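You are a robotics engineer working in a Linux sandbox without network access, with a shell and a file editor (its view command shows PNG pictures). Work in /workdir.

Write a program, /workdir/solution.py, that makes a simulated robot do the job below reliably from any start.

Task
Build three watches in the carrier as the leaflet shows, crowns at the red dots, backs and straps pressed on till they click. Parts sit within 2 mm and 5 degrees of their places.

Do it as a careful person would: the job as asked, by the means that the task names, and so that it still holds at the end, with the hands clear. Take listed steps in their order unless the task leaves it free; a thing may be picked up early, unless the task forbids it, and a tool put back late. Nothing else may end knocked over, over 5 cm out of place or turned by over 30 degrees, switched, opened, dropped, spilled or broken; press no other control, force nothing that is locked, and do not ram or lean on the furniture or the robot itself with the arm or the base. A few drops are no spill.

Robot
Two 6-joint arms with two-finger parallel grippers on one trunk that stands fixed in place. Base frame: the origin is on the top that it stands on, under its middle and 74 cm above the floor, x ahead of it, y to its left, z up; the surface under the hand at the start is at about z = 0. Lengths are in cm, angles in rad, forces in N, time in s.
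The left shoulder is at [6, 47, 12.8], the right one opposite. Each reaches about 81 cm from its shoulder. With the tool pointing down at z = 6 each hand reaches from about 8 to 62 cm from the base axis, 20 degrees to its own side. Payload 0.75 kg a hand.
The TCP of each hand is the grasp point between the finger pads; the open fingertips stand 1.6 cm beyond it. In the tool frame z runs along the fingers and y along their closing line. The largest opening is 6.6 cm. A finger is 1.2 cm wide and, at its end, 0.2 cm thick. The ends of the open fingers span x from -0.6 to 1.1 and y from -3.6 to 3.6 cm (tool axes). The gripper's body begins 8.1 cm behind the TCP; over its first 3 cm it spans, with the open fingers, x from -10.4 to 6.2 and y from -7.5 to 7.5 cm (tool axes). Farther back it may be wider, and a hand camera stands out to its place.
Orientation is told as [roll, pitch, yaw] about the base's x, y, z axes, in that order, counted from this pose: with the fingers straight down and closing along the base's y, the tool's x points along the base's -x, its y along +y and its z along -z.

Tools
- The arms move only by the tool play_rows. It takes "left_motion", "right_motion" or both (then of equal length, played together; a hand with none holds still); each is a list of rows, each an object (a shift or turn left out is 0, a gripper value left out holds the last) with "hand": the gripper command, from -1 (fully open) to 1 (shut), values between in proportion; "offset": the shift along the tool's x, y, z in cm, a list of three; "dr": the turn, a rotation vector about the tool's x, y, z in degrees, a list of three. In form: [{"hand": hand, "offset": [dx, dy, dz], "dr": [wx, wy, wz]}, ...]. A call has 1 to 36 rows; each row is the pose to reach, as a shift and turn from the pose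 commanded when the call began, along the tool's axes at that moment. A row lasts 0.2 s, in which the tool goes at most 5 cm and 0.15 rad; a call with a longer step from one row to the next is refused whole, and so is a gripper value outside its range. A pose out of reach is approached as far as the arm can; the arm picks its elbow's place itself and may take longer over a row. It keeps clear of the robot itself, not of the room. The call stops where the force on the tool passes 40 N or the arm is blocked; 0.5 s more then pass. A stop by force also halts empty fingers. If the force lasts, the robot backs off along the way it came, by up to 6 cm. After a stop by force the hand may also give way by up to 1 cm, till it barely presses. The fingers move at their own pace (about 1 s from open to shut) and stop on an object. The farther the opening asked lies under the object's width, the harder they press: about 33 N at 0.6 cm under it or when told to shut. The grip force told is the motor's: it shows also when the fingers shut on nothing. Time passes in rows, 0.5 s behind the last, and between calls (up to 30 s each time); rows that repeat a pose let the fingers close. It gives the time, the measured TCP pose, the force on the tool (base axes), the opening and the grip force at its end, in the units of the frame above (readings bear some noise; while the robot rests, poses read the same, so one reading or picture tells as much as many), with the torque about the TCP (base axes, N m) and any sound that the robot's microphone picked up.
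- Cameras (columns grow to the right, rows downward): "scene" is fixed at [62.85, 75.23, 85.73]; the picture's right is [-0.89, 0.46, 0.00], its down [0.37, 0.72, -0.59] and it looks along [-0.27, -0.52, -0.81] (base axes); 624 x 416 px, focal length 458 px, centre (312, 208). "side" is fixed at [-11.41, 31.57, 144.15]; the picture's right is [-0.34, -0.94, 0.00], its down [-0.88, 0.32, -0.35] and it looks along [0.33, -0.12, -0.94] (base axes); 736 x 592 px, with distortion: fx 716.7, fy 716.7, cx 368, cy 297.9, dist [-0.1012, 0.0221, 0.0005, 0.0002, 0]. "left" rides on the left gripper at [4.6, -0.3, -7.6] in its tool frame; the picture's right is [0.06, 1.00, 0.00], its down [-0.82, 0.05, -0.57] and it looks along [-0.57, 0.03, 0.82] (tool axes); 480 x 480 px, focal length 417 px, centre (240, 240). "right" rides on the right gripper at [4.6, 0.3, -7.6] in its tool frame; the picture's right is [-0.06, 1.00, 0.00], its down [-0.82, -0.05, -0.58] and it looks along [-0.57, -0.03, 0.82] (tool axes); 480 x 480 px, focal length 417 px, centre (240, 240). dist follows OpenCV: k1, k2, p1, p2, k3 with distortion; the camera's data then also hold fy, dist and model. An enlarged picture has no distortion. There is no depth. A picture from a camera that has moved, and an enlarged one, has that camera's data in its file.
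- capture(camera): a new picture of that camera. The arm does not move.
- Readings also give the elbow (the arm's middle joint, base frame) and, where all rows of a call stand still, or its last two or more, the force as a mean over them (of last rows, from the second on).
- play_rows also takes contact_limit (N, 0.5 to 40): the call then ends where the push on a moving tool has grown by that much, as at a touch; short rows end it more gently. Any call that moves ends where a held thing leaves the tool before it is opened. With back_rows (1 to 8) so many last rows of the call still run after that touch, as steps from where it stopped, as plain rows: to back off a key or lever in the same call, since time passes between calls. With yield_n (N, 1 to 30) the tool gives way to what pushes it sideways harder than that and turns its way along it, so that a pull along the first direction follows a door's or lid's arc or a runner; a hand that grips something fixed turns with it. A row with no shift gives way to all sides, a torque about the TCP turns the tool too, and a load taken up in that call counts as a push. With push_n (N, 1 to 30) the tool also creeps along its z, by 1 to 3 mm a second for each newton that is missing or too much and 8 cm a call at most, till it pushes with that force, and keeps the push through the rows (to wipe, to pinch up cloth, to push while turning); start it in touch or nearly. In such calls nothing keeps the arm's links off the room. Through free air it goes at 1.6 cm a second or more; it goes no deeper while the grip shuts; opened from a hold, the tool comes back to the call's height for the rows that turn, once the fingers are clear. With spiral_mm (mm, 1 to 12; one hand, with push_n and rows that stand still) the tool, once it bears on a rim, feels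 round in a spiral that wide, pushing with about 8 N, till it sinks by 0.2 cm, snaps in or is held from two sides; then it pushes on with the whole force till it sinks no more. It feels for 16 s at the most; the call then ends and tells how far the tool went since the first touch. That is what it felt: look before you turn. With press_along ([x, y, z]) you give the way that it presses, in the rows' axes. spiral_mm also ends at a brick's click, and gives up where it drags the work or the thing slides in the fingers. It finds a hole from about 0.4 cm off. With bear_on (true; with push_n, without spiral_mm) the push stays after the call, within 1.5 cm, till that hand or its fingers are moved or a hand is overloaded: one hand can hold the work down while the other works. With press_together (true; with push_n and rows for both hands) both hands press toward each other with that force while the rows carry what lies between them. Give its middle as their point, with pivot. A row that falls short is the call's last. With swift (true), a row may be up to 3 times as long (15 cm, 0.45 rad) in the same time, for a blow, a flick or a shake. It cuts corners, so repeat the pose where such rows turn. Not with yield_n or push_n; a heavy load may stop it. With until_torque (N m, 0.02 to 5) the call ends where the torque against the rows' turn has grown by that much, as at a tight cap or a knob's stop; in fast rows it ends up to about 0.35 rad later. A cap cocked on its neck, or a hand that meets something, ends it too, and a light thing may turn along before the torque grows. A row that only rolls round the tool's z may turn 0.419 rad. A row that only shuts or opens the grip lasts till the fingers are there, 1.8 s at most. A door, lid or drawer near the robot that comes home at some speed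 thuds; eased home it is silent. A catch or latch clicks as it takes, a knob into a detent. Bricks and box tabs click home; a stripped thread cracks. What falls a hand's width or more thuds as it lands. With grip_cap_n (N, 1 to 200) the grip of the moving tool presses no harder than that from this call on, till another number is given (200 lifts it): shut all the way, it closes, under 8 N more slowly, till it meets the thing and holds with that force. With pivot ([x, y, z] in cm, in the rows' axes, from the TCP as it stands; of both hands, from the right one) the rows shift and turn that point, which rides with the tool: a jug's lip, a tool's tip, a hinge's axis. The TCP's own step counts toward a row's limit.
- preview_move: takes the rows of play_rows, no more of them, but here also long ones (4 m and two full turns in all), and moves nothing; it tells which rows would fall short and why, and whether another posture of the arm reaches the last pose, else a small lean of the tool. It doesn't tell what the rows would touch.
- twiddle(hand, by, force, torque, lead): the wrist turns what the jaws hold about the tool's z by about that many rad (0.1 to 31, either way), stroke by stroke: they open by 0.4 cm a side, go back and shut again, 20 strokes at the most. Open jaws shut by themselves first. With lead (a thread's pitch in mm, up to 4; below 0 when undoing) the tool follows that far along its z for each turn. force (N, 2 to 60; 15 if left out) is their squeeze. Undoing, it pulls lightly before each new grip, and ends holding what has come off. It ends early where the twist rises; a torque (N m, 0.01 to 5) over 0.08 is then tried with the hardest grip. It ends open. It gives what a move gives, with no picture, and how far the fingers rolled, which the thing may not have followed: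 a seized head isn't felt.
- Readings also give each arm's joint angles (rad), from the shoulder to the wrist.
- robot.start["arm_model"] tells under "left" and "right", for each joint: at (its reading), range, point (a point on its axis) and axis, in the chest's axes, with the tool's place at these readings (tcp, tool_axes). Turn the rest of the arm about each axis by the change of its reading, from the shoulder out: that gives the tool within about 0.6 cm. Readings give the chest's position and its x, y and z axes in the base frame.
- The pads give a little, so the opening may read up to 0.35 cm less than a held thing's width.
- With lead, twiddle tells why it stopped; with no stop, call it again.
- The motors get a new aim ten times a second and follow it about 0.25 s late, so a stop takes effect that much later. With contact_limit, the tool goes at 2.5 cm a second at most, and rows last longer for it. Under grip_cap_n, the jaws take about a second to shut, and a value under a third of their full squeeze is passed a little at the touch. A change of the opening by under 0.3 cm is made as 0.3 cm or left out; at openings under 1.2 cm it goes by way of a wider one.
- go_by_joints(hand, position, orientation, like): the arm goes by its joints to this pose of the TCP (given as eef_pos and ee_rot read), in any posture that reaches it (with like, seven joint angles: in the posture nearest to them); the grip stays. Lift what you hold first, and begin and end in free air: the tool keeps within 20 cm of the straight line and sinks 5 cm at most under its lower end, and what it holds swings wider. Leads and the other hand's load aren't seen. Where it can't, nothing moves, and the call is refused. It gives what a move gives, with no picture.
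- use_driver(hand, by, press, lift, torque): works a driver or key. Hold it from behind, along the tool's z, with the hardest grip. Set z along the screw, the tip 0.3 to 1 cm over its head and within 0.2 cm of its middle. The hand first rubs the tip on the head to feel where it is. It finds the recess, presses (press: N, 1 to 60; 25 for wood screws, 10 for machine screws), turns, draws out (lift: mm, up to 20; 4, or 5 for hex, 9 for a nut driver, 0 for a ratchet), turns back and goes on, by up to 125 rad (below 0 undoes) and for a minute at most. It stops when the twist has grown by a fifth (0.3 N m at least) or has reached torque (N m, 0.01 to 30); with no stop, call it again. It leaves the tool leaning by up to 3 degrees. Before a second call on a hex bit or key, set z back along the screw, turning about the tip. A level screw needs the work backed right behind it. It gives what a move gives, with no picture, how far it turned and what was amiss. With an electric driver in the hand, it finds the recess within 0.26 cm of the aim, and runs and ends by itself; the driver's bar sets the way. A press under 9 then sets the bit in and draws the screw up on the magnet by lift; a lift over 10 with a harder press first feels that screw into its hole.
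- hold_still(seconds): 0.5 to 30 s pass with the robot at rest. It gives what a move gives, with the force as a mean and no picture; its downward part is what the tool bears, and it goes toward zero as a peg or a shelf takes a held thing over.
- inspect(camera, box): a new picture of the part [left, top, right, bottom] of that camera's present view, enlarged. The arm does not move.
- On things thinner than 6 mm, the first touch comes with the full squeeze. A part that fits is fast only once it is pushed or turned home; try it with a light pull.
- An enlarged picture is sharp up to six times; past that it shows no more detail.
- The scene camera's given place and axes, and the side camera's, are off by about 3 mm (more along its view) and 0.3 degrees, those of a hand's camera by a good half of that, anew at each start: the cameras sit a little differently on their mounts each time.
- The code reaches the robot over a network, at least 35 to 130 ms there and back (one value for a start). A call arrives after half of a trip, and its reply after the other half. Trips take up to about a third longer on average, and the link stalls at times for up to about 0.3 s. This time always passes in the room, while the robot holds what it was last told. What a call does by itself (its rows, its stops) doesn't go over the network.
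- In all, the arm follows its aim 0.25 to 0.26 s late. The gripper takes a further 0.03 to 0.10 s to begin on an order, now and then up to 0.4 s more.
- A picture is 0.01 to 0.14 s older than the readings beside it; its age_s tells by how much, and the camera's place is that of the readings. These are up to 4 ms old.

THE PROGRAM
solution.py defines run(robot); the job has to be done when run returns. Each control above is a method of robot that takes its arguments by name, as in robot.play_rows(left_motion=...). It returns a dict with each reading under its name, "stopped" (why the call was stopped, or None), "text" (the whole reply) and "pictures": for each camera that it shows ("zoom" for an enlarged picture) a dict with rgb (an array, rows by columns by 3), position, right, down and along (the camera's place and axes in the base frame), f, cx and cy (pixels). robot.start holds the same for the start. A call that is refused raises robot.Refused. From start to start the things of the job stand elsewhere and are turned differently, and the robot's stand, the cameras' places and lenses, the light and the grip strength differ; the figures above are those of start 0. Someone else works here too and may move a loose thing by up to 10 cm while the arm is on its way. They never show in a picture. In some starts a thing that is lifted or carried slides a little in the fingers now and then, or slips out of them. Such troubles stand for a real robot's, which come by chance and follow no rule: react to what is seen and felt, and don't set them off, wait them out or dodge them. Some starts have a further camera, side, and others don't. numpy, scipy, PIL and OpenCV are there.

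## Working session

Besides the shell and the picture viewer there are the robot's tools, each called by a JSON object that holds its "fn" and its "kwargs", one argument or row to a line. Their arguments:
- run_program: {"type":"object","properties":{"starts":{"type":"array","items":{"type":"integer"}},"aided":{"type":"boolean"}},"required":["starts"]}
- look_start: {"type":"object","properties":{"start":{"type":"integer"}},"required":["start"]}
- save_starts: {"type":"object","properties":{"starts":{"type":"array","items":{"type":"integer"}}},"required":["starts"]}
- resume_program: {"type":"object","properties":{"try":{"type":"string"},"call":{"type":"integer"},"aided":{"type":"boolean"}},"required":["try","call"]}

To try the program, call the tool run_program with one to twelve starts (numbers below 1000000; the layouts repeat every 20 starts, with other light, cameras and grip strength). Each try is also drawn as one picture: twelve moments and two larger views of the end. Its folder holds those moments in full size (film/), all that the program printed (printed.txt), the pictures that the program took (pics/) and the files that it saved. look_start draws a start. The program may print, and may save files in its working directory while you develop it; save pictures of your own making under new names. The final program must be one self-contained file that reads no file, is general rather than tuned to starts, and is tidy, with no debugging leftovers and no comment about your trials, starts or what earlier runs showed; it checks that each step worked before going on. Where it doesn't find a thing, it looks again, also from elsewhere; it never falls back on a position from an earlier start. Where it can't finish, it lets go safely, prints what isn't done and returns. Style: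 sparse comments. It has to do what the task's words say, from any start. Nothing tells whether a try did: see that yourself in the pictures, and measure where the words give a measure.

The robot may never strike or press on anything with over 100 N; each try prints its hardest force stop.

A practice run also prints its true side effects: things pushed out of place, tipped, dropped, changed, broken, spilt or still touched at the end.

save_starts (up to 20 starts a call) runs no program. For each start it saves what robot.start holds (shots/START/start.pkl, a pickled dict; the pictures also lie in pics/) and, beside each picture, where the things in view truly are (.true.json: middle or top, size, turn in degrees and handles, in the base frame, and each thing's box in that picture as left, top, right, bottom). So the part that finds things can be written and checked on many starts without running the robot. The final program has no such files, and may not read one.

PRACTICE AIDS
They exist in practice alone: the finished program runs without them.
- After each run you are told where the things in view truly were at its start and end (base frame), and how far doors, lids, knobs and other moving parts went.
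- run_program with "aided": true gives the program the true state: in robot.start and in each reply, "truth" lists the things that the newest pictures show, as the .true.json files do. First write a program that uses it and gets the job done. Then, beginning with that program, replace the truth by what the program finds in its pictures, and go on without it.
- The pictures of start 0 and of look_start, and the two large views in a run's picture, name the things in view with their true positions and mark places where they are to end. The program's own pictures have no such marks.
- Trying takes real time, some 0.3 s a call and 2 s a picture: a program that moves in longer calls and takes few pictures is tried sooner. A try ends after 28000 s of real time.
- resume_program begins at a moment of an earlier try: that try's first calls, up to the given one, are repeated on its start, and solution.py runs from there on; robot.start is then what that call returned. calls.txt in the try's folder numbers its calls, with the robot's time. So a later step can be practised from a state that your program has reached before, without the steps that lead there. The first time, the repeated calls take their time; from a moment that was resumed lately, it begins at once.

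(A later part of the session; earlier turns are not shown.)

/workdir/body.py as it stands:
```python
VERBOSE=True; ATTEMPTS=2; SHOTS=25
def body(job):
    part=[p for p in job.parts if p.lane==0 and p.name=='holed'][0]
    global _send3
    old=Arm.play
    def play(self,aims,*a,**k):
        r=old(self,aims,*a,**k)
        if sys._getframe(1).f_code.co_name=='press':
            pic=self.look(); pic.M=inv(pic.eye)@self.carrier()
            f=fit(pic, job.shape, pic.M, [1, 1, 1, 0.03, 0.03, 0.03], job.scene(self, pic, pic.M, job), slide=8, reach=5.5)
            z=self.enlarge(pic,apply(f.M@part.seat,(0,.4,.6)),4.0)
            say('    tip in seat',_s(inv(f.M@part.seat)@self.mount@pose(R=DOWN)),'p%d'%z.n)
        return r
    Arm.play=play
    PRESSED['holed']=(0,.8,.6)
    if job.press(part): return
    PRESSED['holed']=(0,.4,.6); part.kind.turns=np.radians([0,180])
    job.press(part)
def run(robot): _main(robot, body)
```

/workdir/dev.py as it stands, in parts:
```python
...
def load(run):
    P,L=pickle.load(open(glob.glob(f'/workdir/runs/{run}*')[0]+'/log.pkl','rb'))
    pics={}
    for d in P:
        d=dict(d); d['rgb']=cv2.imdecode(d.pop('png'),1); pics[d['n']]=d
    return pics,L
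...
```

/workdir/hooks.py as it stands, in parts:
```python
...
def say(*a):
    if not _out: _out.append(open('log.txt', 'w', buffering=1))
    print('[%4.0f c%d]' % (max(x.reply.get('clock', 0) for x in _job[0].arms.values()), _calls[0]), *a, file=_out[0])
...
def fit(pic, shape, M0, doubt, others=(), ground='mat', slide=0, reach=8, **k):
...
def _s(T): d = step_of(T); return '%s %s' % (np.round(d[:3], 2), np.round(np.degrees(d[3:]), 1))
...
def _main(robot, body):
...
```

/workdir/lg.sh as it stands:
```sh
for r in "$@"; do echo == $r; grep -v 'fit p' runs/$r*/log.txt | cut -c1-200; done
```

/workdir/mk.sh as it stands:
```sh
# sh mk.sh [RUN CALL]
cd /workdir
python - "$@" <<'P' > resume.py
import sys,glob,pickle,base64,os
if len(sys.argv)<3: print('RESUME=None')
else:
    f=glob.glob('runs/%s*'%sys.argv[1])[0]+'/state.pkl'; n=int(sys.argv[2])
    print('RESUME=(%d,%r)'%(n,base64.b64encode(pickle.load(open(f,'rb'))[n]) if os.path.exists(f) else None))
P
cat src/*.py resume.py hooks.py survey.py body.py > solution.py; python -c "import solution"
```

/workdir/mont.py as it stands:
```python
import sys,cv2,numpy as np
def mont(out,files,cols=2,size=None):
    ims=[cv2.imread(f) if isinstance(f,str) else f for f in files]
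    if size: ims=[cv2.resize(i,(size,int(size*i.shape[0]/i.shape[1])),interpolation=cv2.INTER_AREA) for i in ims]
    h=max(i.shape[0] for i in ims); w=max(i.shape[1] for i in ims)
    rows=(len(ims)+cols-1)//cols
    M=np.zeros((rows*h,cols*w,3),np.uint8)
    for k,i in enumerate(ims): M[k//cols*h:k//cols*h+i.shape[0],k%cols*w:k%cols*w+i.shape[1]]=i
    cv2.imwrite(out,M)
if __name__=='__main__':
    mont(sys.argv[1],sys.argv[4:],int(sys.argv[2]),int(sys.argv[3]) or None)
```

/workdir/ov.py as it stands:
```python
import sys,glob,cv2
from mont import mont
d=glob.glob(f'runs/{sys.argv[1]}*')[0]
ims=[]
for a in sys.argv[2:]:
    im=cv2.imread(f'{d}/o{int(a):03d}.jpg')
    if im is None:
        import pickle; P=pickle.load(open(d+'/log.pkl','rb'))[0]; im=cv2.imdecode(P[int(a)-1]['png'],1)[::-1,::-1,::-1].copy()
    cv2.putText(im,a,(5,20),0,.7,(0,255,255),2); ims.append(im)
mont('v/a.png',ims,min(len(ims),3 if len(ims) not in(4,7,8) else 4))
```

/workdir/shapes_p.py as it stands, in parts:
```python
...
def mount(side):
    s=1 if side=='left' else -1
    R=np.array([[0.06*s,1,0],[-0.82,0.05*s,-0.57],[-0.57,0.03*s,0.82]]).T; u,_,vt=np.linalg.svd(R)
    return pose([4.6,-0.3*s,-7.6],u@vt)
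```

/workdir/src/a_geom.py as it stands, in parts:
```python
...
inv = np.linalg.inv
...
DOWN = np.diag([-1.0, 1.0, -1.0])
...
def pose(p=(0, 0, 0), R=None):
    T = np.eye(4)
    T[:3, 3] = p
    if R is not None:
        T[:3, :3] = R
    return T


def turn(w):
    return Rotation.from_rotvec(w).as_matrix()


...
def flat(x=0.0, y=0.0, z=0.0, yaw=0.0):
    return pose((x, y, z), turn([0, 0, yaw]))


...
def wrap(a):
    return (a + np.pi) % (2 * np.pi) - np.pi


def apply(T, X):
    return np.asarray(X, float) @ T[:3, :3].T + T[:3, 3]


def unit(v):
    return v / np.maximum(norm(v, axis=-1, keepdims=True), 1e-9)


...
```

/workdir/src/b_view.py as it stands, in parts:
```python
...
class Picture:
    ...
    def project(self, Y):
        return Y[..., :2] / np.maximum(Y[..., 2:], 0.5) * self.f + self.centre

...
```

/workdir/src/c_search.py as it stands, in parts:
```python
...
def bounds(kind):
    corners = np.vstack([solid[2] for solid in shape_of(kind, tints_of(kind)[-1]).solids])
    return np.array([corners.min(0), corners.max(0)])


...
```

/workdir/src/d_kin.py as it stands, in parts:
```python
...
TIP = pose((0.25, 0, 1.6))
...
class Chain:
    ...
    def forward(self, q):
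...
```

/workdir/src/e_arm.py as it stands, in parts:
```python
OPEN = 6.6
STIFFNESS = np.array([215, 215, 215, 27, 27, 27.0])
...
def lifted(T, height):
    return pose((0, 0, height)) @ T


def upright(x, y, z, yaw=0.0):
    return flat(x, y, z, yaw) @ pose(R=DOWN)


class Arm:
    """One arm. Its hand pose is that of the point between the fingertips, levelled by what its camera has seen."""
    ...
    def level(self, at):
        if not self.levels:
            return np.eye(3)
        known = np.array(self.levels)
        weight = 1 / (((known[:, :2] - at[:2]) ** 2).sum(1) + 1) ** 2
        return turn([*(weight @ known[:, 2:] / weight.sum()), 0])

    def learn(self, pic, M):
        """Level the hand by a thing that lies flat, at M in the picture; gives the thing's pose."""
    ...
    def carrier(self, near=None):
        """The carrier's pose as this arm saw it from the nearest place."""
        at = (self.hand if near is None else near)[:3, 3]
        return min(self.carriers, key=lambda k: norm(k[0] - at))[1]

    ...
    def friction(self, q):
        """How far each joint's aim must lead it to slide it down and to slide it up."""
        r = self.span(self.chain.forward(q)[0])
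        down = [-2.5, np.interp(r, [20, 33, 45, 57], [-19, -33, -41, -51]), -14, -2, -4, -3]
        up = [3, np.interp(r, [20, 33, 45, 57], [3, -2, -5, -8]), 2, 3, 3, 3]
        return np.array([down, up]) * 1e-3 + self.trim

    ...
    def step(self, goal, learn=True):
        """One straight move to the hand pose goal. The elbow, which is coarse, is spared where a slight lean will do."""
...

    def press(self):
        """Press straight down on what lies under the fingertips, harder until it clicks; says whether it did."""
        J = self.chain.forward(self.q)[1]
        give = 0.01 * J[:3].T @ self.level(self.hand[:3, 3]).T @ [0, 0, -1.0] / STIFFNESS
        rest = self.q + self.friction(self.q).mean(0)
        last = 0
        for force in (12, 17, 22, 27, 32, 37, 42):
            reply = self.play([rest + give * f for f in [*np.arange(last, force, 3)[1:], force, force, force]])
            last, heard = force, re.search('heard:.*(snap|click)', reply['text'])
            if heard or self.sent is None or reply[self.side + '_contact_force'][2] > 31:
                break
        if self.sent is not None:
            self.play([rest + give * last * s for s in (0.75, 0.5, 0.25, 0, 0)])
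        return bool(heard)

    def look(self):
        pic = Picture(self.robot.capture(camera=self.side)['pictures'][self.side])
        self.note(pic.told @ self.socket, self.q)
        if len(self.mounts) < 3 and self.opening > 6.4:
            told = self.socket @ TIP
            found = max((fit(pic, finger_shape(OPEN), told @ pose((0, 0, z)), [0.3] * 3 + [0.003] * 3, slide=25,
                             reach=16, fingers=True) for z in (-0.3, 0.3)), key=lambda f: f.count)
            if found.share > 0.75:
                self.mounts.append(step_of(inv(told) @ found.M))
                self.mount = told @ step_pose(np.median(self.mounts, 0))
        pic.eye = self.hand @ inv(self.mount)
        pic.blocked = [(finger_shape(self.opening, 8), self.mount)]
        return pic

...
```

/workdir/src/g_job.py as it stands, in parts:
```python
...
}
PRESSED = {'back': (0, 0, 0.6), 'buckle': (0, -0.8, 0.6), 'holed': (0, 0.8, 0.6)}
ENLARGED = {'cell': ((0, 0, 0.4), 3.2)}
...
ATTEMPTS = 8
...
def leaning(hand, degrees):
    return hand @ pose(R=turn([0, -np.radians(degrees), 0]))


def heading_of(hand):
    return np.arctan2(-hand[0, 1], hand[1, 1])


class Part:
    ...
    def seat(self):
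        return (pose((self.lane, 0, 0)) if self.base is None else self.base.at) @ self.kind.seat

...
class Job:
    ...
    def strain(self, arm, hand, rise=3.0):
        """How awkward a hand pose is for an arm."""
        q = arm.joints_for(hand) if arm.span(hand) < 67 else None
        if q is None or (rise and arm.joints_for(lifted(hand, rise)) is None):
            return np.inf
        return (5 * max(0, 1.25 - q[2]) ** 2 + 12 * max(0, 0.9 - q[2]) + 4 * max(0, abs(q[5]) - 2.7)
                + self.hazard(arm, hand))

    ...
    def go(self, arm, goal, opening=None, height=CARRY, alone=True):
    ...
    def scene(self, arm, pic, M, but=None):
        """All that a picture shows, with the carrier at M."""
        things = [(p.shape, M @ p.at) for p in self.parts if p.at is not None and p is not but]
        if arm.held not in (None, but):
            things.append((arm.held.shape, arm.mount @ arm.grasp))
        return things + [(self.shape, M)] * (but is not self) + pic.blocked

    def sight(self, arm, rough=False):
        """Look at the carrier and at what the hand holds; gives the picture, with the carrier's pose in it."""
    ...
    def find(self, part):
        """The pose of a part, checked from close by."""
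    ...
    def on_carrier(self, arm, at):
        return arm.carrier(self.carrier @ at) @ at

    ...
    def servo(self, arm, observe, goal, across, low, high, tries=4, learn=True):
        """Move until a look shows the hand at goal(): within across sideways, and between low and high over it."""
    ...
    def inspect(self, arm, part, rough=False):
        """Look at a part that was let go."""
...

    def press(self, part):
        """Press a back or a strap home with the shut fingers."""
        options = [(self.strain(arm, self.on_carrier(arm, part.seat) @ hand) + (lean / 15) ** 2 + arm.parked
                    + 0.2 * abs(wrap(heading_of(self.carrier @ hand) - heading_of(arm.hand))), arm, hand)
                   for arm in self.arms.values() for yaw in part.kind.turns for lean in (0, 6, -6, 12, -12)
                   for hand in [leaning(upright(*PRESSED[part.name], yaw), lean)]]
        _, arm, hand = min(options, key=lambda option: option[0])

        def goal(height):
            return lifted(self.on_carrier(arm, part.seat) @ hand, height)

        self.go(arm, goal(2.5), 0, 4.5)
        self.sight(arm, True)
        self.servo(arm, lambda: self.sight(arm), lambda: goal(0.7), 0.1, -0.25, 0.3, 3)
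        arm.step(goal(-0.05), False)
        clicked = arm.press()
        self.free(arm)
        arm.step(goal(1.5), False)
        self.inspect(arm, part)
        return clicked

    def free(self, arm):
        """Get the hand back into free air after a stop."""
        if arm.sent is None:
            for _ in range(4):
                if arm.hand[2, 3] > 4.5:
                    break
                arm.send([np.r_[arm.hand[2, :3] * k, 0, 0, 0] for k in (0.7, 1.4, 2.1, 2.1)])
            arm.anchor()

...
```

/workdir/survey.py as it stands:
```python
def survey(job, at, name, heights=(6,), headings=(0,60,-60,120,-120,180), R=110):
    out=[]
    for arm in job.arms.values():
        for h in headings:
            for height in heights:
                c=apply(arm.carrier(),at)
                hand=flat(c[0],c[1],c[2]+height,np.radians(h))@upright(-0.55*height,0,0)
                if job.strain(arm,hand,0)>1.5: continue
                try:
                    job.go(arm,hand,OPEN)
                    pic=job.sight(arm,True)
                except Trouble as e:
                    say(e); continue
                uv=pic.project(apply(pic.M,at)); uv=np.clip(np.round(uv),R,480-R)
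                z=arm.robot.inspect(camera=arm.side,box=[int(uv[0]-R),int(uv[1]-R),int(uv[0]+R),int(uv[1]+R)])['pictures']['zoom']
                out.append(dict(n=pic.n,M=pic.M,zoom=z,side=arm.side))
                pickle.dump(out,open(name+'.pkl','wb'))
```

```bash
cd /workdir && sh lg.sh 035; cat runs/035*/calls.txt | tail -60 | cut -c1-200
```

```text
== 035
[ 358 c257]   servo True p2 [ 0.03  0.05 -0.02] [-0.1 -0.5  0.1] r 54
[ 362 c261]     tip in seat [-0.01  0.87  0.68] [ 5.  -4.2 89.8] p4
[ 364 c264]     tip in seat [0.07 0.85 0.65] [ 5.  -4.3 89.7] p6
[ 365 c267]     tip in seat [0.12 0.82 0.59] [ 4.8 -4.3 89.7] p8
[ 367 c270]     tip in seat [0.14 0.8  0.54] [ 4.8 -4.3 89.7] p10
[ 369 c271]    EVENT stopped in row 4 (right hand): the force on the tool passed its limit at 40 N (the reading []
[ 369 c273]     tip in seat [0.1  0.82 0.7 ] [ 4.9 -4.2 89.7] p12
[ 371 c274]    press [-2.3, -3.1, -5.1] [33.62 -0.96  3.35 -0.92]
[ 372 c275]    press [0.1, -0.1, -6.8] [33.59 -1.02  4.9  -1.01]
[ 377 c279]  seen p13 [ 0.04 -0.05  0.18] [-1.1  0.2  0.2] True
[ 377 c279]  pressed holed strap of the white watch False
[ 387 c285]   servo True p15 [-0.02 -0.01  0.04] [-0.1 -0.3 -0.4] r 54
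[ 390 c289]     tip in seat [0.19 0.26 0.65] [-0.1  5.6  0.2] p17
[ 392 c292]     tip in seat [0.2  0.25 0.56] [-0.   5.6  0.2] p19
[ 394 c295]     tip in seat [0.2  0.26 0.57] [-0.   5.6  0.2] p21
[ 396 c296]    EVENT  ['heard: snap']
[ 396 c298]     tip in seat [0.21 0.24 0.57] [-0.   5.7  0.2] p23
[ 398 c301]     tip in seat [0.12 0.32 0.79] [0.1 5.8 0.4] p25
[ 402 c304]  seen p26 [ 0.04 -0.05  0.12] [-1.3  1.3 -0.2] True
[ 402 c304]  pressed holed strap of the white watch True
245 345.3 s play_rows
246 346.8 s play_rows
247 348.4 s play_rows
248 350.0 s play_rows
249 352.0 s play_rows
250 352.4 s capture
251 354.0 s hold_still
252 354.1 s capture
253 354.3 s capture
254 356.4 s play_rows
255 356.5 s capture
256 358.3 s play_rows
257 358.4 s capture
258 360.1 s play_rows
259 361.9 s play_rows
260 362.1 s capture
261 362.3 s inspect
262 363.7 s play_rows
263 363.8 s capture
264 364.0 s inspect
265 365.4 s play_rows
266 365.6 s capture
267 365.8 s inspect
268 367.2 s play_rows
269 367.4 s capture
270 367.6 s inspect
271 369.1 s play_rows
272 369.2 s capture
273 369.4 s inspect
274 370.8 s play_rows
275 372.3 s play_rows
276 373.1 s go_by_joints
277 374.8 s play_rows
278 376.8 s play_rows
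279 376.9 s capture
280 381.9 s play_rows
281 382.0 s capture
282 383.8 s play_rows
283 385.2 s play_rows
284 386.7 s play_rows
285 386.8 s capture
286 388.3 s play_rows
287 390.2 s play_rows
288 390.3 s capture
289 390.5 s inspect
290 392.0 s play_rows
291 392.1 s capture
292 392.3 s inspect
293 393.8 s play_rows
294 393.9 s capture
295 394.1 s inspect
296 395.6 s play_rows
297 395.7 s capture
298 395.9 s inspect
299 397.6 s play_rows
300 397.7 s capture
301 398.0 s inspect
302 399.7 s play_rows
303 401.7 s play_rows
304 401.8 s capture
```

```bash
cd /workdir && python ov.py 035 3 7 9 12 16 20 24 26
```

```text
[ WARN:0@0.012] global loadsave.cpp:275 findDecoder imread_('runs/035_start25/o012.jpg'): can't open/read file: check file path/integrity
```

View /workdir/v/a.png

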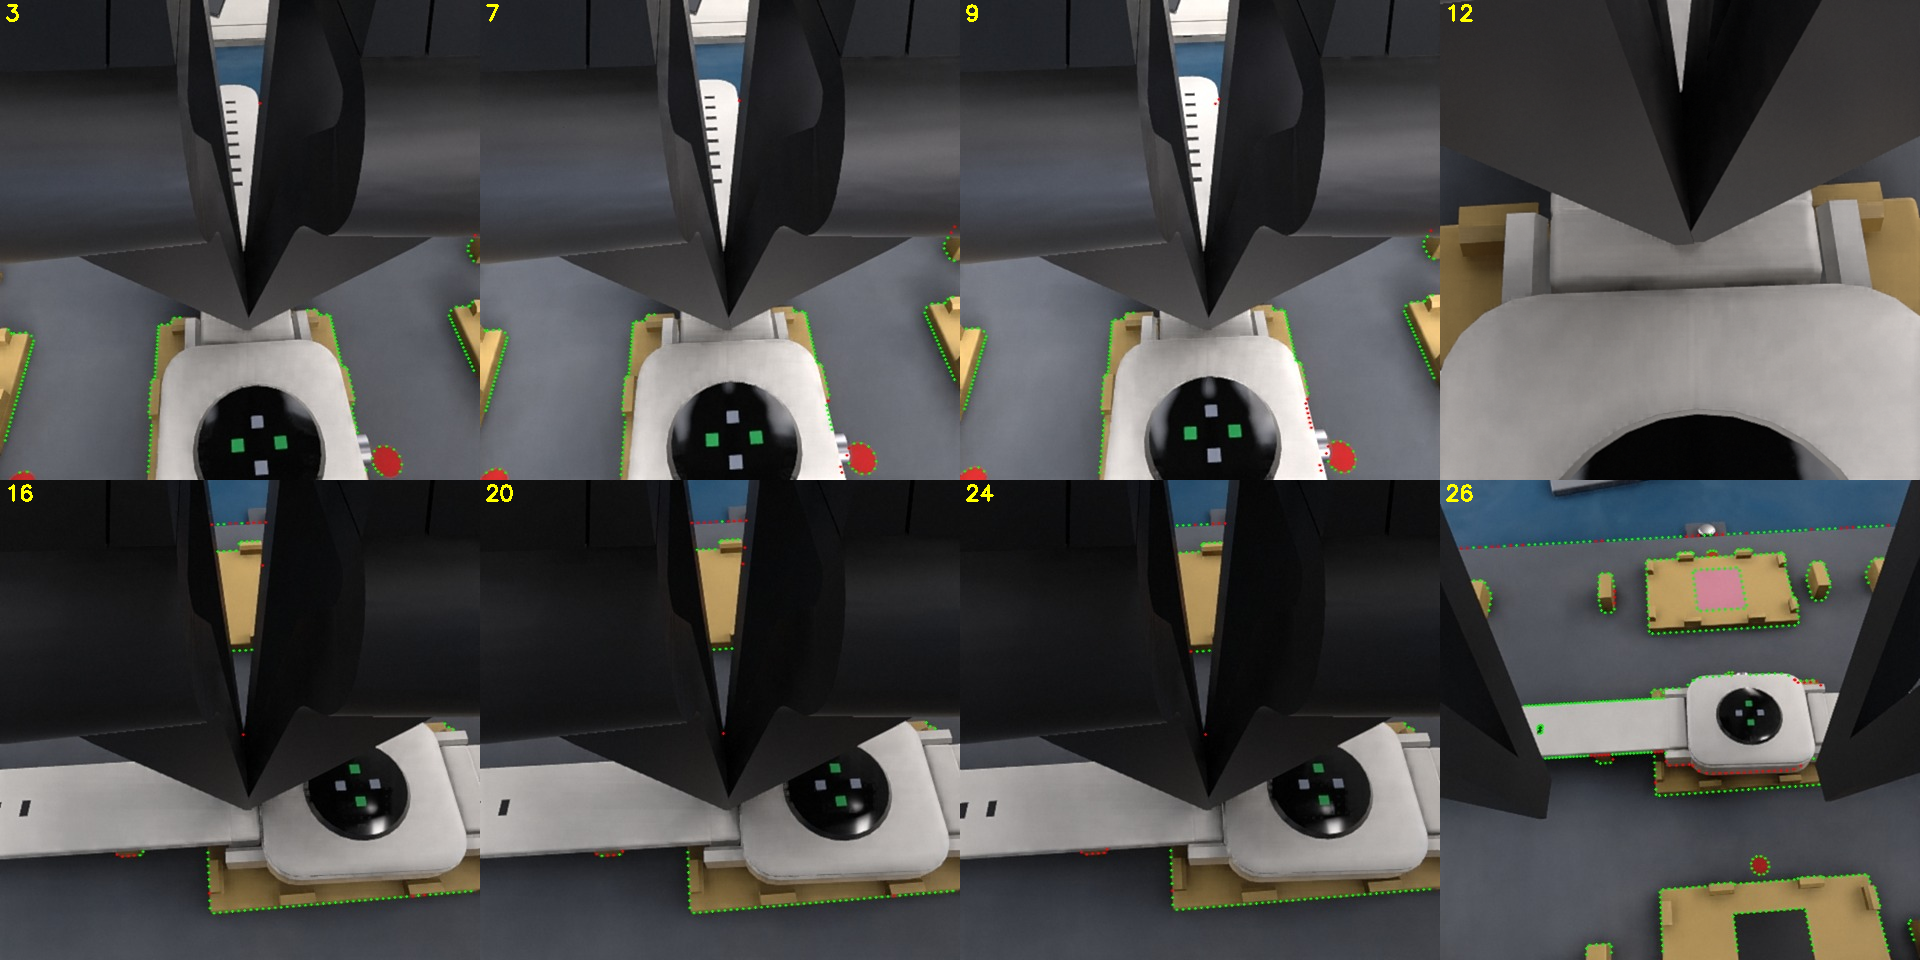

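```bash
cd /workdir && python - <<'E'
import re
s=open('src/e_arm.py').read()
a=s.index("    def press(self):"); b=s.index("    def look(self):")
s=s[:a]+'''    def press(self, point, forces):
        """Press straight down at a point of the hand, with each force in turn until it clicks; says whether it did."""
        T, J = self.chain.forward(self.q)
        J = J[:3] + np.cross(J[3:].T, T[:3, :3] @ apply(TIP, point)).T
        give = 0.01 * J.T @ self.level(self.hand[:3, 3]).T @ [0, 0, -1.0] / STIFFNESS
        rest = self.q + self.friction(self.q).mean(0)
        last = 0
        for force in forces:
            reply = self.play([rest + give * f for f in [*np.arange(last, force, 3)[1:], force, force, force]])
            last, heard = force, re.search('heard:.*(snap|click)', reply['text'])
            if heard or self.sent is None or reply[self.side + '_contact_force'][2] > 31:
                break
        if self.sent is not None:
            self.play([rest + give * last * s for s in (0.75, 0.5, 0.25, 0, 0)])
        return bool(heard)

'''+s[b:]
open('src/e_arm.py','w').write(s)
s=open('src/g_job.py').read()
a=s.index("    def press(self, part):"); b=s.index("    def free(self, arm):")
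s=s[:a]+'''    def press(self, part, roll=0.064):
        """Press a back home with the shut fingers, or a strap with one finger while the other holds the watch down."""
        if part.name == 'back':
            opening, turns, spot, point = 0, part.kind.turns, pose((0, 0, 0.6)), (0, 0, 0)
        else:
            end = np.sign(part.kind.seat[1, 3])
            opening, turns, point = 4.4, (0, np.pi), (0, 1.8 * end, 0)
            spot = pose((0, -1.92 * end, 0.6 + 2.3 * roll), turn([-roll * end, 0, 0]))
        options = [(self.strain(arm, self.on_carrier(arm, part.seat) @ hand) + (lean / 15) ** 2 + arm.parked
                    + 0.2 * abs(wrap(heading_of(self.carrier @ hand) - heading_of(arm.hand))), arm, hand)
                   for arm in self.arms.values() for yaw in turns for lean in (0, 6, -6, 12, -12)
                   for hand in [spot @ leaning(upright(0, 0, 0.009 * abs(lean), yaw), lean)]]
        _, arm, hand = min(options, key=lambda option: option[0])

        def goal(height):
            return lifted(self.on_carrier(arm, part.seat) @ hand, height)

        self.go(arm, goal(2.5), opening, 4.5)
        self.sight(arm, True)
        self.servo(arm, lambda: self.sight(arm), lambda: goal(0.8), 0.15, -0.25, 0.3, 3)
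        self.servo(arm, lambda: self.sight(arm), lambda: goal(0.3), 0.12, -0.2, 0.15, 3, False)
        clicked = arm.press(apply(inv(hand) @ spot, point), (7, 12, 17, 22, 27, 32, 37, 42))
        self.free(arm)
        arm.step(goal(1.5), False)
        self.inspect(arm, part)
        return clicked

'''+s[b:]
s=s.replace("PRESSED = {'back': (0, 0, 0.6), 'buckle': (0, -0.8, 0.6), 'holed': (0, 0.8, 0.6)}","PRESSED = ('back', 'buckle', 'holed')")
open('src/g_job.py','w').write(s)
E
cat > body_press.py <<'E'
VERBOSE=True; ATTEMPTS=2; SHOTS=25
def spy(job, part):
    old=Arm.play
    def play(self,aims,*a,**k):
        r=old(self,aims,*a,**k)
        if sys._getframe(1).f_code.co_name=='press':
            out=unit((self.read[:3,3]-self.chain.shoulder)*[1,1,0]); F=np.array(r[self.side+'_contact_force'])
            say('    lead',np.round(1e3*(aims[-1]-self.q-self.friction(self.q).mean(0)),1),'q',np.round(1e3*self.q,1),'F rad %.1f tan %.1f z %.1f'%(F@out,np.cross(out,F)[2],F[2]),r[self.side+'_ft_torque'])
            pic=self.look(); pic.M=inv(pic.eye)@self.carrier()
            f=fit(pic, job.shape, pic.M, [1, 1, 1, 0.03, 0.03, 0.03], job.scene(self, pic, pic.M, job), slide=8, reach=5.5)
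            back=[p for p in job.parts if p.lane==part.lane and p.name=='back'][0]
            g=fit(pic, back.shape, f.M@back.at, [.2,.2,.2,.1,.1,.05], job.scene(self, pic, f.M, back), 'plate', slide=8, reach=5.5)
            say('    tip in case',_s(inv(f.M@part.base.at)@self.mount@pose(R=DOWN)),'back',_s(inv(f.M@back.seat)@g.M),'p%d'%pic.n)
        return r
    Arm.play=play
def body(job):
    part=[p for p in job.parts if p.lane==0 and p.name=='holed'][0]
    spy(job,part)
    job.press(part)
def run(robot): _main(robot, body)
E
cp body_press.py body.py; sh mk.sh 033 250
```

```text
(no output)
```

{"fn": "resume_program", "kwargs": {
  "try": "033_start25",
  "call": 250,
  "aided": true
}}

```text
start 25: the program ran to its end; ended at 382 s after 29 calls; force stops 0; side effects: none; picture: runs/036_start25/film.png
truly, at the start (base frame, cm): black watch case middle [30.9, 50.4, 0.5], turned 108.0 degrees; framed main board middle [41.9, 35.4, 1.5], turned -82.0 degrees; silver watch cell middle [34.4, 34.3, 1.5], turned -82.0 degrees; white watch case middle [26.1, 21.3, 0.5], turned 179.0 degrees; framed main board middle [42.9, 27.9, 1.5], turned -82.0 degrees; silver watch cell middle [35.4, 26.9, 1.5], turned -82.0 degrees; pink watch case middle [21.3, 33.3, 0.5], turned -114.0 degrees; framed main board middle [44.0, 20.5, 1.5], turned -82.0 degrees; silver watch cell middle [36.4, 19.5, 1.5], turned -82.0 degrees; black back cover middle [23.1, -43.4, 1.6], turned -78.0 degrees; black buckle strap middle [35.0, -40.3, 1.4], turned -78.0 degrees; black holed strap middle [37.2, -44.5, 1.3], turned -78.0 degrees; white back cover middle [20.0, -28.7, 1.6], turned -78.0 degrees; white buckle strap middle [31.2, -22.3, 1.4], turned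 -78.0 degrees; white holed strap middle [33.4, -26.5, 1.3], turned -78.0 degrees; pink back cover middle [21.6, -36.1, 1.6], turned -78.0 degrees
truly, at the end (base frame, cm): black watch case middle [30.9, 50.4, 0.5], turned 108.0 degrees; framed main board middle [41.9, 35.4, 1.5], turned -82.0 degrees; silver watch cell middle [34.4, 34.3, 1.5], turned -82.0 degrees; white watch case middle [30.0, -0.2, 1.9], turned -90.0 degrees; silver watch cell middle [35.4, 26.9, 1.5], turned -82.0 degrees; pink watch case middle [21.3, 33.3, 0.5], turned -114.0 degrees; framed main board middle [44.0, 20.5, 1.5], turned -82.0 degrees; black back cover middle [23.1, -43.4, 1.6], turned -78.0 degrees; black buckle strap middle [35.0, -40.3, 1.4], turned -78.0 degrees; black holed strap middle [37.2, -44.5, 1.3], turned -78.0 degrees; white back cover middle [30.0, 0.0, 2.6], turned -90.0 degrees; white buckle strap middle [23.0, 0.0, 2.2], turned -91.0 degrees; white holed strap middle [38.3, 0.0, 2.1], turned -90.0 degrees; pink back cover middle [21.6, -36.1, 1.6], turned -78.0 degrees; pink buckle strap middle [33.1, -31.3, 1.4], turned -78.0 degrees; pink holed strap middle [35.3, -35.5, 1.3], turned -78.0 degrees
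real 29.059348821640015
```

```bash
cd /workdir && sh lg.sh 036
```

```text
== 036
[ 362 c258]   servo True p2 [0.08 0.02 0.09] [-0.2  0.1 -0.1] r 53
[ 366 c262]   servo True p4 [ 0.1   0.   -0.05] [ 0.1 -0.2 -0. ] r 53
[ 368 c263]     lead [-0.2 17.5  8.1 -1.   1.8 -0.9] q [1040.9  665.  1198.    85.9 1269.3 2593.4] F rad -5.0 tan 0.9 z 1.8 [0.29, -0.18, 0.01]
[ 368 c264]     tip in case [0.16 0.44 1.29] [-3.8  5.7 -0.2] back [-0.    0.01 -0.04] [0.6 0.2 0.1] p5
[ 369 c265]     lead [-0.2 31.1  7.6 -3.3  9.6  2.4] q [1040.6  663.8 1205.7   86.8 1265.7 2590.5] F rad 3.4 tan 0.3 z 8.4 [0.32, -0.4, -0.01]
[ 369 c266]     tip in case [0.28 0.39 1.14] [-3.8  5.5 -0.1] back [ 0.04 -0.   -0.02] [-0.2  0.7 -0.2] p6
[ 371 c267]     lead [-0.9 43.2 14.6 -3.6 12.7  4. ] q [1041.   664.2 1206.    85.7 1266.8 2589.3] F rad 7.0 tan 0.5 z 14.3 [0.26, -0.23, 0.01]
[ 371 c268]     tip in case [0.31 0.37 1.1 ] [-3.8  5.5 -0. ] back [ 0.04 -0.02 -0.02] [-0.1  1.1 -0.3] p7
[ 373 c269]     lead [-1.8 56.7 19.9 -3.2 18.8  6.2] q [1041.7  663.2 1208.    83.9 1264.9 2587.5] F rad 11.3 tan 0.9 z 18.3 [0.28, -0.41, 0.09]
[ 373 c270]     tip in case [0.32 0.36 1.09] [-3.7  5.5  0.2] back [ 0.04 -0.03 -0.03] [ 0.1  1.  -0.2] p8
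[ 375 c271]     lead [-1.8 71.4 23.9 -5.8 25.5 12.3] q [1041.5  661.  1211.4   85.1 1262.5 2581.6] F rad 6.5 tan 1.2 z 22.9 [0.59, -0.82, 0.11]
[ 375 c272]     tip in case [0.33 0.35 1.11] [-3.8  5.6  0.5] back [ 0.04 -0.03 -0.02] [ 0.2  0.6 -0.3] p9
[ 376 c273]     lead [-2.3 82.8 33.1 -6.  27.  13.8] q [1041.8  662.1 1209.4   84.  1265.2 2580.5] F rad 23.4 tan -0.5 z 32.3 [0.11, -0.47, 0.17]
[ 376 c274]     tip in case [0.34 0.34 1.11] [-3.8  5.5  0.6] back [ 0.03 -0.03 -0.02] [ 0.2  0.5 -0.5] p10
[ 378 c275]     lead [ 0.2  1.2 -7.5 -0.3  1.4  3.5] q [1040.8  663.8 1203.3   87.1 1263.7 2588.5] F rad -5.4 tan 0.9 z -2.0 [-0.25, 0.05, 0.06]
[ 378 c276]     tip in case [0.19 0.42 1.23] [-3.7  5.7  0. ] back [ 0.02 -0.02 -0.03] [ 0.6  0.4 -0.1] p11
[ 382 c279]  seen p12 [-0.04 -0.07  0.13] [-1.   0.3 -0.5] True
[ 382 c279]  pressed holed strap of the white watch False
```

```bash
cd /workdir && python - <<'E'
s=open('src/e_arm.py').read()
s=s.replace('''        rest = self.q + self.friction(self.q).mean(0)
        last = 0
        for force in forces:
            reply = self.play([rest + give * f for f in [*np.arange(last, force, 3)[1:], force, force, force]])
''','''        band = self.friction(self.q)
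        rest = self.q + band.mean(0)
        slide = rest + [0, np.ptp(band[:, 1]) / 2, 0, 0, 0, 0]
        last = 0
        for force in forces:
            reply = self.play([slide + give * f for f in [*np.arange(last, force, 3), force, force, force]])
''')
open('src/e_arm.py','w').write(s)
s=open('src/g_job.py').read()
s=s.replace("spot = pose((0, -1.92 * end, 0.6 + 2.3 * roll)","spot = pose((0, -1.97 * end, 0.6 + 2.3 * roll)")
s=s.replace("@ hand) + (lean / 15) ** 2 + arm.parked","@ hand) + (lean / 9) ** 2 + arm.parked")
s=s.replace("for hand in [spot @ leaning(upright(0, 0, 0.009 * abs(lean), yaw), lean)]]","for hand in [spot @ leaning(upright(0, 0, 0, yaw), lean) @ pose((-0.45 * np.sign(lean), 0, 0))]]")
s=s.replace("""        self.servo(arm, lambda: self.sight(arm), lambda: goal(0.8), 0.15, -0.25, 0.3, 3)
        self.servo(arm, lambda: self.sight(arm), lambda: goal(0.3), 0.12, -0.2, 0.15, 3, False)
        clicked = arm.press(apply(inv(hand) @ spot, point), (7, 12, 17, 22, 27, 32, 37, 42))
""","""        self.servo(arm, lambda: self.sight(arm), lambda: goal(0.6), 0.1, -0.2, 0.25, 3)
        arm.step(goal(0.1), False)
        clicked = arm.press(apply(inv(hand) @ spot, point), (4, 8, 12, 16, 20, 24, 28, 32))
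""")
open('src/g_job.py','w').write(s)
E
sh mk.sh 033 250
```

```text
(no output)
```

{"fn": "resume_program", "kwargs": {
  "try": "033_start25",
  "call": 250,
  "aided": true
}}

```text
start 25: the program ran to its end; ended at 381 s after 25 calls; force stops 0; side effects: none; picture: runs/037_start25/film.png
truly, at the start (base frame, cm): black watch case middle [30.9, 50.4, 0.5], turned 108.0 degrees; framed main board middle [41.9, 35.4, 1.5], turned -82.0 degrees; silver watch cell middle [34.4, 34.3, 1.5], turned -82.0 degrees; white watch case middle [26.1, 21.3, 0.5], turned 179.0 degrees; framed main board middle [42.9, 27.9, 1.5], turned -82.0 degrees; silver watch cell middle [35.4, 26.9, 1.5], turned -82.0 degrees; pink watch case middle [21.3, 33.3, 0.5], turned -114.0 degrees; framed main board middle [44.0, 20.5, 1.5], turned -82.0 degrees; silver watch cell middle [36.4, 19.5, 1.5], turned -82.0 degrees; black back cover middle [23.1, -43.4, 1.6], turned -78.0 degrees; black buckle strap middle [35.0, -40.3, 1.4], turned -78.0 degrees; black holed strap middle [37.2, -44.5, 1.3], turned -78.0 degrees; white back cover middle [20.0, -28.7, 1.6], turned -78.0 degrees; white buckle strap middle [31.2, -22.3, 1.4], turned -78.0 degrees; white holed strap middle [33.4, -26.5, 1.3], turned -78.0 degrees; pink back cover middle [21.6, -36.1, 1.6], turned -78.0 degrees
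truly, at the end (base frame, cm): black watch case middle [30.9, 50.4, 0.5], turned 108.0 degrees; framed main board middle [41.9, 35.4, 1.5], turned -82.0 degrees; silver watch cell middle [34.4, 34.3, 1.5], turned -82.0 degrees; white watch case middle [30.0, -0.2, 1.9], turned -90.0 degrees; silver watch cell middle [35.4, 26.9, 1.5], turned -82.0 degrees; pink watch case middle [21.3, 33.3, 0.5], turned -114.0 degrees; framed main board middle [44.0, 20.5, 1.5], turned -82.0 degrees; black back cover middle [23.1, -43.4, 1.6], turned -78.0 degrees; black buckle strap middle [35.0, -40.3, 1.4], turned -78.0 degrees; black holed strap middle [37.2, -44.5, 1.3], turned -78.0 degrees; white back cover middle [30.0, 0.0, 2.6], turned -90.0 degrees; white buckle strap middle [23.1, 0.0, 2.2], turned -91.0 degrees; white holed strap middle [38.3, -0.1, 2.1], turned -91.0 degrees; pink back cover middle [21.6, -36.1, 1.6], turned -78.0 degrees; pink buckle strap middle [33.1, -31.3, 1.4], turned -78.0 degrees; pink holed strap middle [35.3, -35.5, 1.3], turned -78.0 degrees
real 23.702759981155396
```

```bash
cd /workdir && sh lg.sh 037
```

```text
== 037
[ 364 c259]   servo True p2 [0.06 0.01 0.01] [-0.3  0.1 -0.1] r 53
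[ 367 c261]     lead [-0.7 28.   5.5  1.5  0.4 -0.6] q [1065.9  752.6 1038.9   25.  1432.  2638.6] F rad 1.7 tan 0.0 z 7.2 [-0.09, -0.05, -0.04]
[ 367 c262]     tip in case [-0.03  0.42  1.13] [-3.8 -0.5  0.1] back [ 0.03  0.02 -0.03] [-0.6  0.4  0. ] p3
[ 369 c263]     lead [-0.8 37.7 11.2  2.1  0.7 -0.5] q [1065.7  752.9 1038.7   24.9 1431.9 2638.4] F rad -10.6 tan 1.2 z 9.1 [0.35, -0.36, -0.01]
[ 369 c264]     tip in case [-0.02  0.43  1.12] [-3.8 -0.6  0.1] back [ 0.03  0.02 -0.02] [-0.8  0.5  0. ] p4
[ 371 c265]     lead [-0.5 49.7 12.4  1.8  5.   2.3] q [1065.2  750.9 1043.    25.7 1427.9 2635.6] F rad 10.7 tan 0.2 z 19.4 [-0.18, -0.21, -0.02]
[ 371 c266]     tip in case [-0.02  0.44  1.09] [-3.8 -0.5  0.1] back [ 0.03  0.03 -0.04] [-0.8  0.5 -0. ] p5
[ 373 c267]     lead [-0.1 61.5 13.9  1.5  9.1  3.2] q [1064.5  749.1 1047.1   26.6 1424.  2634.6] F rad 12.7 tan 0.2 z 25.2 [-0.12, -0.25, 0.01]
[ 373 c268]     tip in case [-0.01  0.44  1.08] [-3.7 -0.4  0.2] back [ 0.04  0.03 -0.04] [-0.6  0.7  0.1] p6
[ 375 c269]    EVENT  ['heard: snap']
[ 375 c269]     lead [-0.4 71.7 17.8  1.6 11.7  4.3] q [1064.7  748.9 1048.7   27.1 1421.7 2633.6] F rad 11.3 tan -0.7 z 27.3 [0.19, -0.29, -0.02]
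[ 375 c270]     tip in case [-0.01  0.42  1.04] [-3.7 -0.3  0.2] back [ 0.04  0.01 -0.03] [ 0.3  0.8 -0.3] p7
[ 377 c271]     lead [ 1.4  0.8 -5.2 -0.4  1.5  4.5] q [1064.   749.8 1044.2   26.3 1430.7 2633.5] F rad -5.0 tan 1.0 z -1.9 [0.03, 0.08, 0.0]
[ 377 c272]     tip in case [0.07 0.42 1.15] [-3.8 -0.6  0.3] back [ 0.05  0.01 -0.05] [ 0.4  0.6 -0.2] p8
[ 381 c275]  seen p9 [-0.07 -0.1   0.08] [-0.7  0.8 -1.1] True
[ 381 c275]  pressed holed strap of the white watch True
```

```bash
cd /workdir && cat > body.py <<'E'
VERBOSE=True; ATTEMPTS=2; SHOTS=25
def body(job):
    arm=job.arms['right']; out=[]
    for name in ('buckle','holed'):
        part=[p for p in job.parts if p.lane==8 and p.name==name][0]
        T=job.find(part); mid=bounds(name).mean(0)
        for h in (0,60,-60,120,-120,180):
            c=apply(T,mid); height=9
            hand=flat(c[0],c[1],c[2]+height,np.radians(h)+.2)@upright(-0.55*height,0,0)
            if job.strain(arm,hand,0)>1.5: continue
            job.go(arm,hand,OPEN); pic=arm.look()
            f=fit(pic,part.shape,inv(pic.eye)@T,[1,1,1,.04,.04,.1],pic.blocked,'tray',35,11); T=arm.learn(pic,f.M)
            zs=[]
            for y in ((-1.5,-7) if name=='buckle' else (1.5,9)):
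                uv=np.clip(np.round(pic.project(apply(f.M,(0,y,.5)))),80,400); R=80
                zs.append(arm.robot.inspect(camera=arm.side,box=[int(uv[0]-R),int(uv[1]-R),int(uv[0]+R),int(uv[1]+R)])['pictures']['zoom'])
            out.append(dict(n=pic.n,M=f.M,zooms=zs,name=name,tint=part.tint))
            pickle.dump(out,open('straps.pkl','wb'))
def run(robot): _main(robot, body)
E
sh mk.sh 033 250
```

```text
(no output)
```

{"fn": "resume_program", "kwargs": {
  "try": "033_start25",
  "call": 250,
  "aided": true
}}

```text
start 25: the program ran to its end; ended at 358 s after 5 calls; force stops 0; side effects: none; picture: runs/038_start25/film.png
truly, at the start (base frame, cm): black watch case middle [30.9, 50.4, 0.5], turned 108.0 degrees; framed main board middle [41.9, 35.4, 1.5], turned -82.0 degrees; silver watch cell middle [34.4, 34.3, 1.5], turned -82.0 degrees; white watch case middle [26.1, 21.3, 0.5], turned 179.0 degrees; framed main board middle [42.9, 27.9, 1.5], turned -82.0 degrees; silver watch cell middle [35.4, 26.9, 1.5], turned -82.0 degrees; pink watch case middle [21.3, 33.3, 0.5], turned -114.0 degrees; framed main board middle [44.0, 20.5, 1.5], turned -82.0 degrees; silver watch cell middle [36.4, 19.5, 1.5], turned -82.0 degrees; black back cover middle [23.1, -43.4, 1.6], turned -78.0 degrees; black buckle strap middle [35.0, -40.3, 1.4], turned -78.0 degrees; black holed strap middle [37.2, -44.5, 1.3], turned -78.0 degrees; white back cover middle [20.0, -28.7, 1.6], turned -78.0 degrees; white buckle strap middle [31.2, -22.3, 1.4], turned -78.0 degrees; white holed strap middle [33.4, -26.5, 1.3], turned -78.0 degrees; pink back cover middle [21.6, -36.1, 1.6], turned -78.0 degrees
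truly, at the end (base frame, cm): black watch case middle [30.9, 50.4, 0.5], turned 108.0 degrees; framed main board middle [41.9, 35.4, 1.5], turned -82.0 degrees; silver watch cell middle [34.4, 34.3, 1.5], turned -82.0 degrees; white watch case middle [30.0, -0.1, 1.9], turned -90.0 degrees; silver watch cell middle [35.4, 26.9, 1.5], turned -82.0 degrees; pink watch case middle [21.3, 33.3, 0.5], turned -114.0 degrees; framed main board middle [44.0, 20.5, 1.5], turned -82.0 degrees; black back cover middle [23.1, -43.4, 1.6], turned -78.0 degrees; black buckle strap middle [35.0, -40.3, 1.4], turned -78.0 degrees; black holed strap middle [37.2, -44.5, 1.3], turned -78.0 degrees; white back cover middle [30.0, 0.0, 2.6], turned -90.0 degrees; white buckle strap middle [23.1, 0.0, 2.2], turned -91.0 degrees; white holed strap middle [38.3, -0.1, 2.1], turned -90.0 degrees; pink back cover middle [21.6, -36.1, 1.6], turned -78.0 degrees; pink buckle strap middle [33.1, -31.3, 1.4], turned -78.0 degrees; pink holed strap middle [35.3, -35.5, 1.3], turned -78.0 degrees
                          ^^^^^^^^^
  File "solution.py", line 963, in seat
    return (pose((self.lane, 0, 0)) if self.base is None else self.base.at) @ self.kind.seat
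           ~~~~~~~~~~~~~~~~~~~~~~~~~~~~~~~~~~~~~~~~~~~~~~~~~~~~~~~~~~~~~~~~~^~~~~~~~~~~~~~~~
ValueError: matmul: Input operand 0 does not have enough dimensions (has 0, gufunc core with signature (n?,k),(k,m?)->(n?,m?) requires 1)

real 4.752456903457642
```

```bash
cd /workdir && sh lg.sh 038; cat > t13.py <<'E'
from bundle import *
Z=pickle.load(open('runs/038_start25/straps.pkl','rb'))
ims=[(255*(Picture(z).rgb/255)**0.9)[::-1,::-1,::-1].astype(np.uint8) for v in Z for z in v['zooms']]
print(len(ims)); mont('v/a.png',ims[::1],6,320)
E
python t13.py
```

```text
== 038
[ 358 c255]   guess [ 38.9  -31.49   1.01 -78.6 ]
[ 358 c255] Traceback (most recent call last):
  File "solution.py", line 1561, in _main
    body(job)
    ~~~~^^^^^
  File "solution.py", line 1589, in body
    T=job.find(part); mid=bounds(name).mean(0)
  File "solution.py", line 1495, in new
    r = old(self, *a, **k)
  File "solution.py", line 1196, in find
    plan = self.plan(part, lambda arm: guess)
  File "solution.py", line 1243, in plan
    cost, grip = self.best_grip(arm, part, [where(arm), self.on_carrier(arm, part.seat)])
                                                                             ^^^^^^^^^
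  File "solution.py", line 963, in seat
    return (pose((self.lane, 0, 0)) if self.base is None else self.base.at) @ self.kind.seat
           ~~~~~~~~~~~~~~~~~~~~~~~~~~~~~~~~~~~~~~~~~~~~~~~~~~~~~~~~~~~~~~~~~^~~~~~~~~~~~~~~~
ValueError: matmul: Input operand 0 does not have enough dimensions (has 0, gufunc core with signature (n?,k),(k,m?)->(n?,m?) requires 1)
Traceback (most recent call last):
  File "/workdir/t13.py", line 2, in <module>
    Z=pickle.load(open('runs/038_start25/straps.pkl','rb'))
                  ~~~~^^^^^^^^^^^^^^^^^^^^^^^^^^^^^^^^^^^^
FileNotFoundError: [Errno 2] No such file or directory: 'runs/038_start25/straps.pkl'
```

View /workdir/v/a.png

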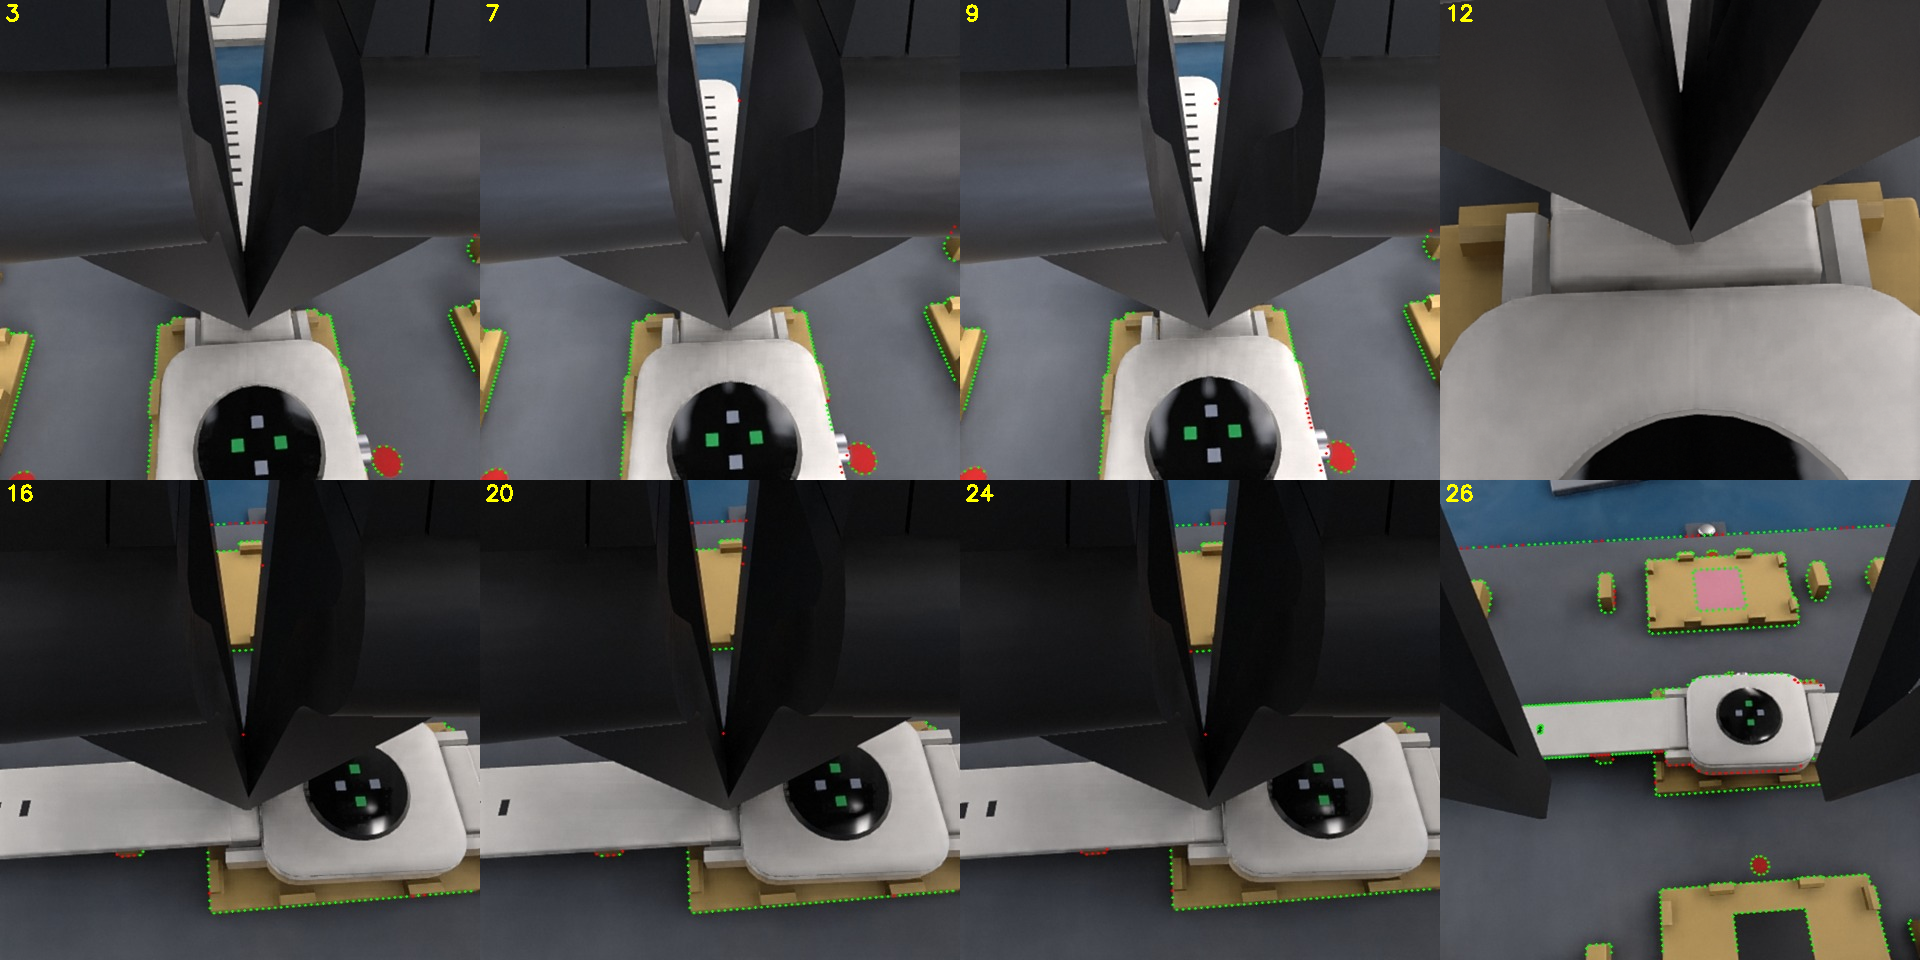

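```bash
cd /workdir && sed -i 's/        T=job.find(part);/        part.base=None; T=job.find(part);/' body.py && sh mk.sh 033 250
```

```text
(no output)
```

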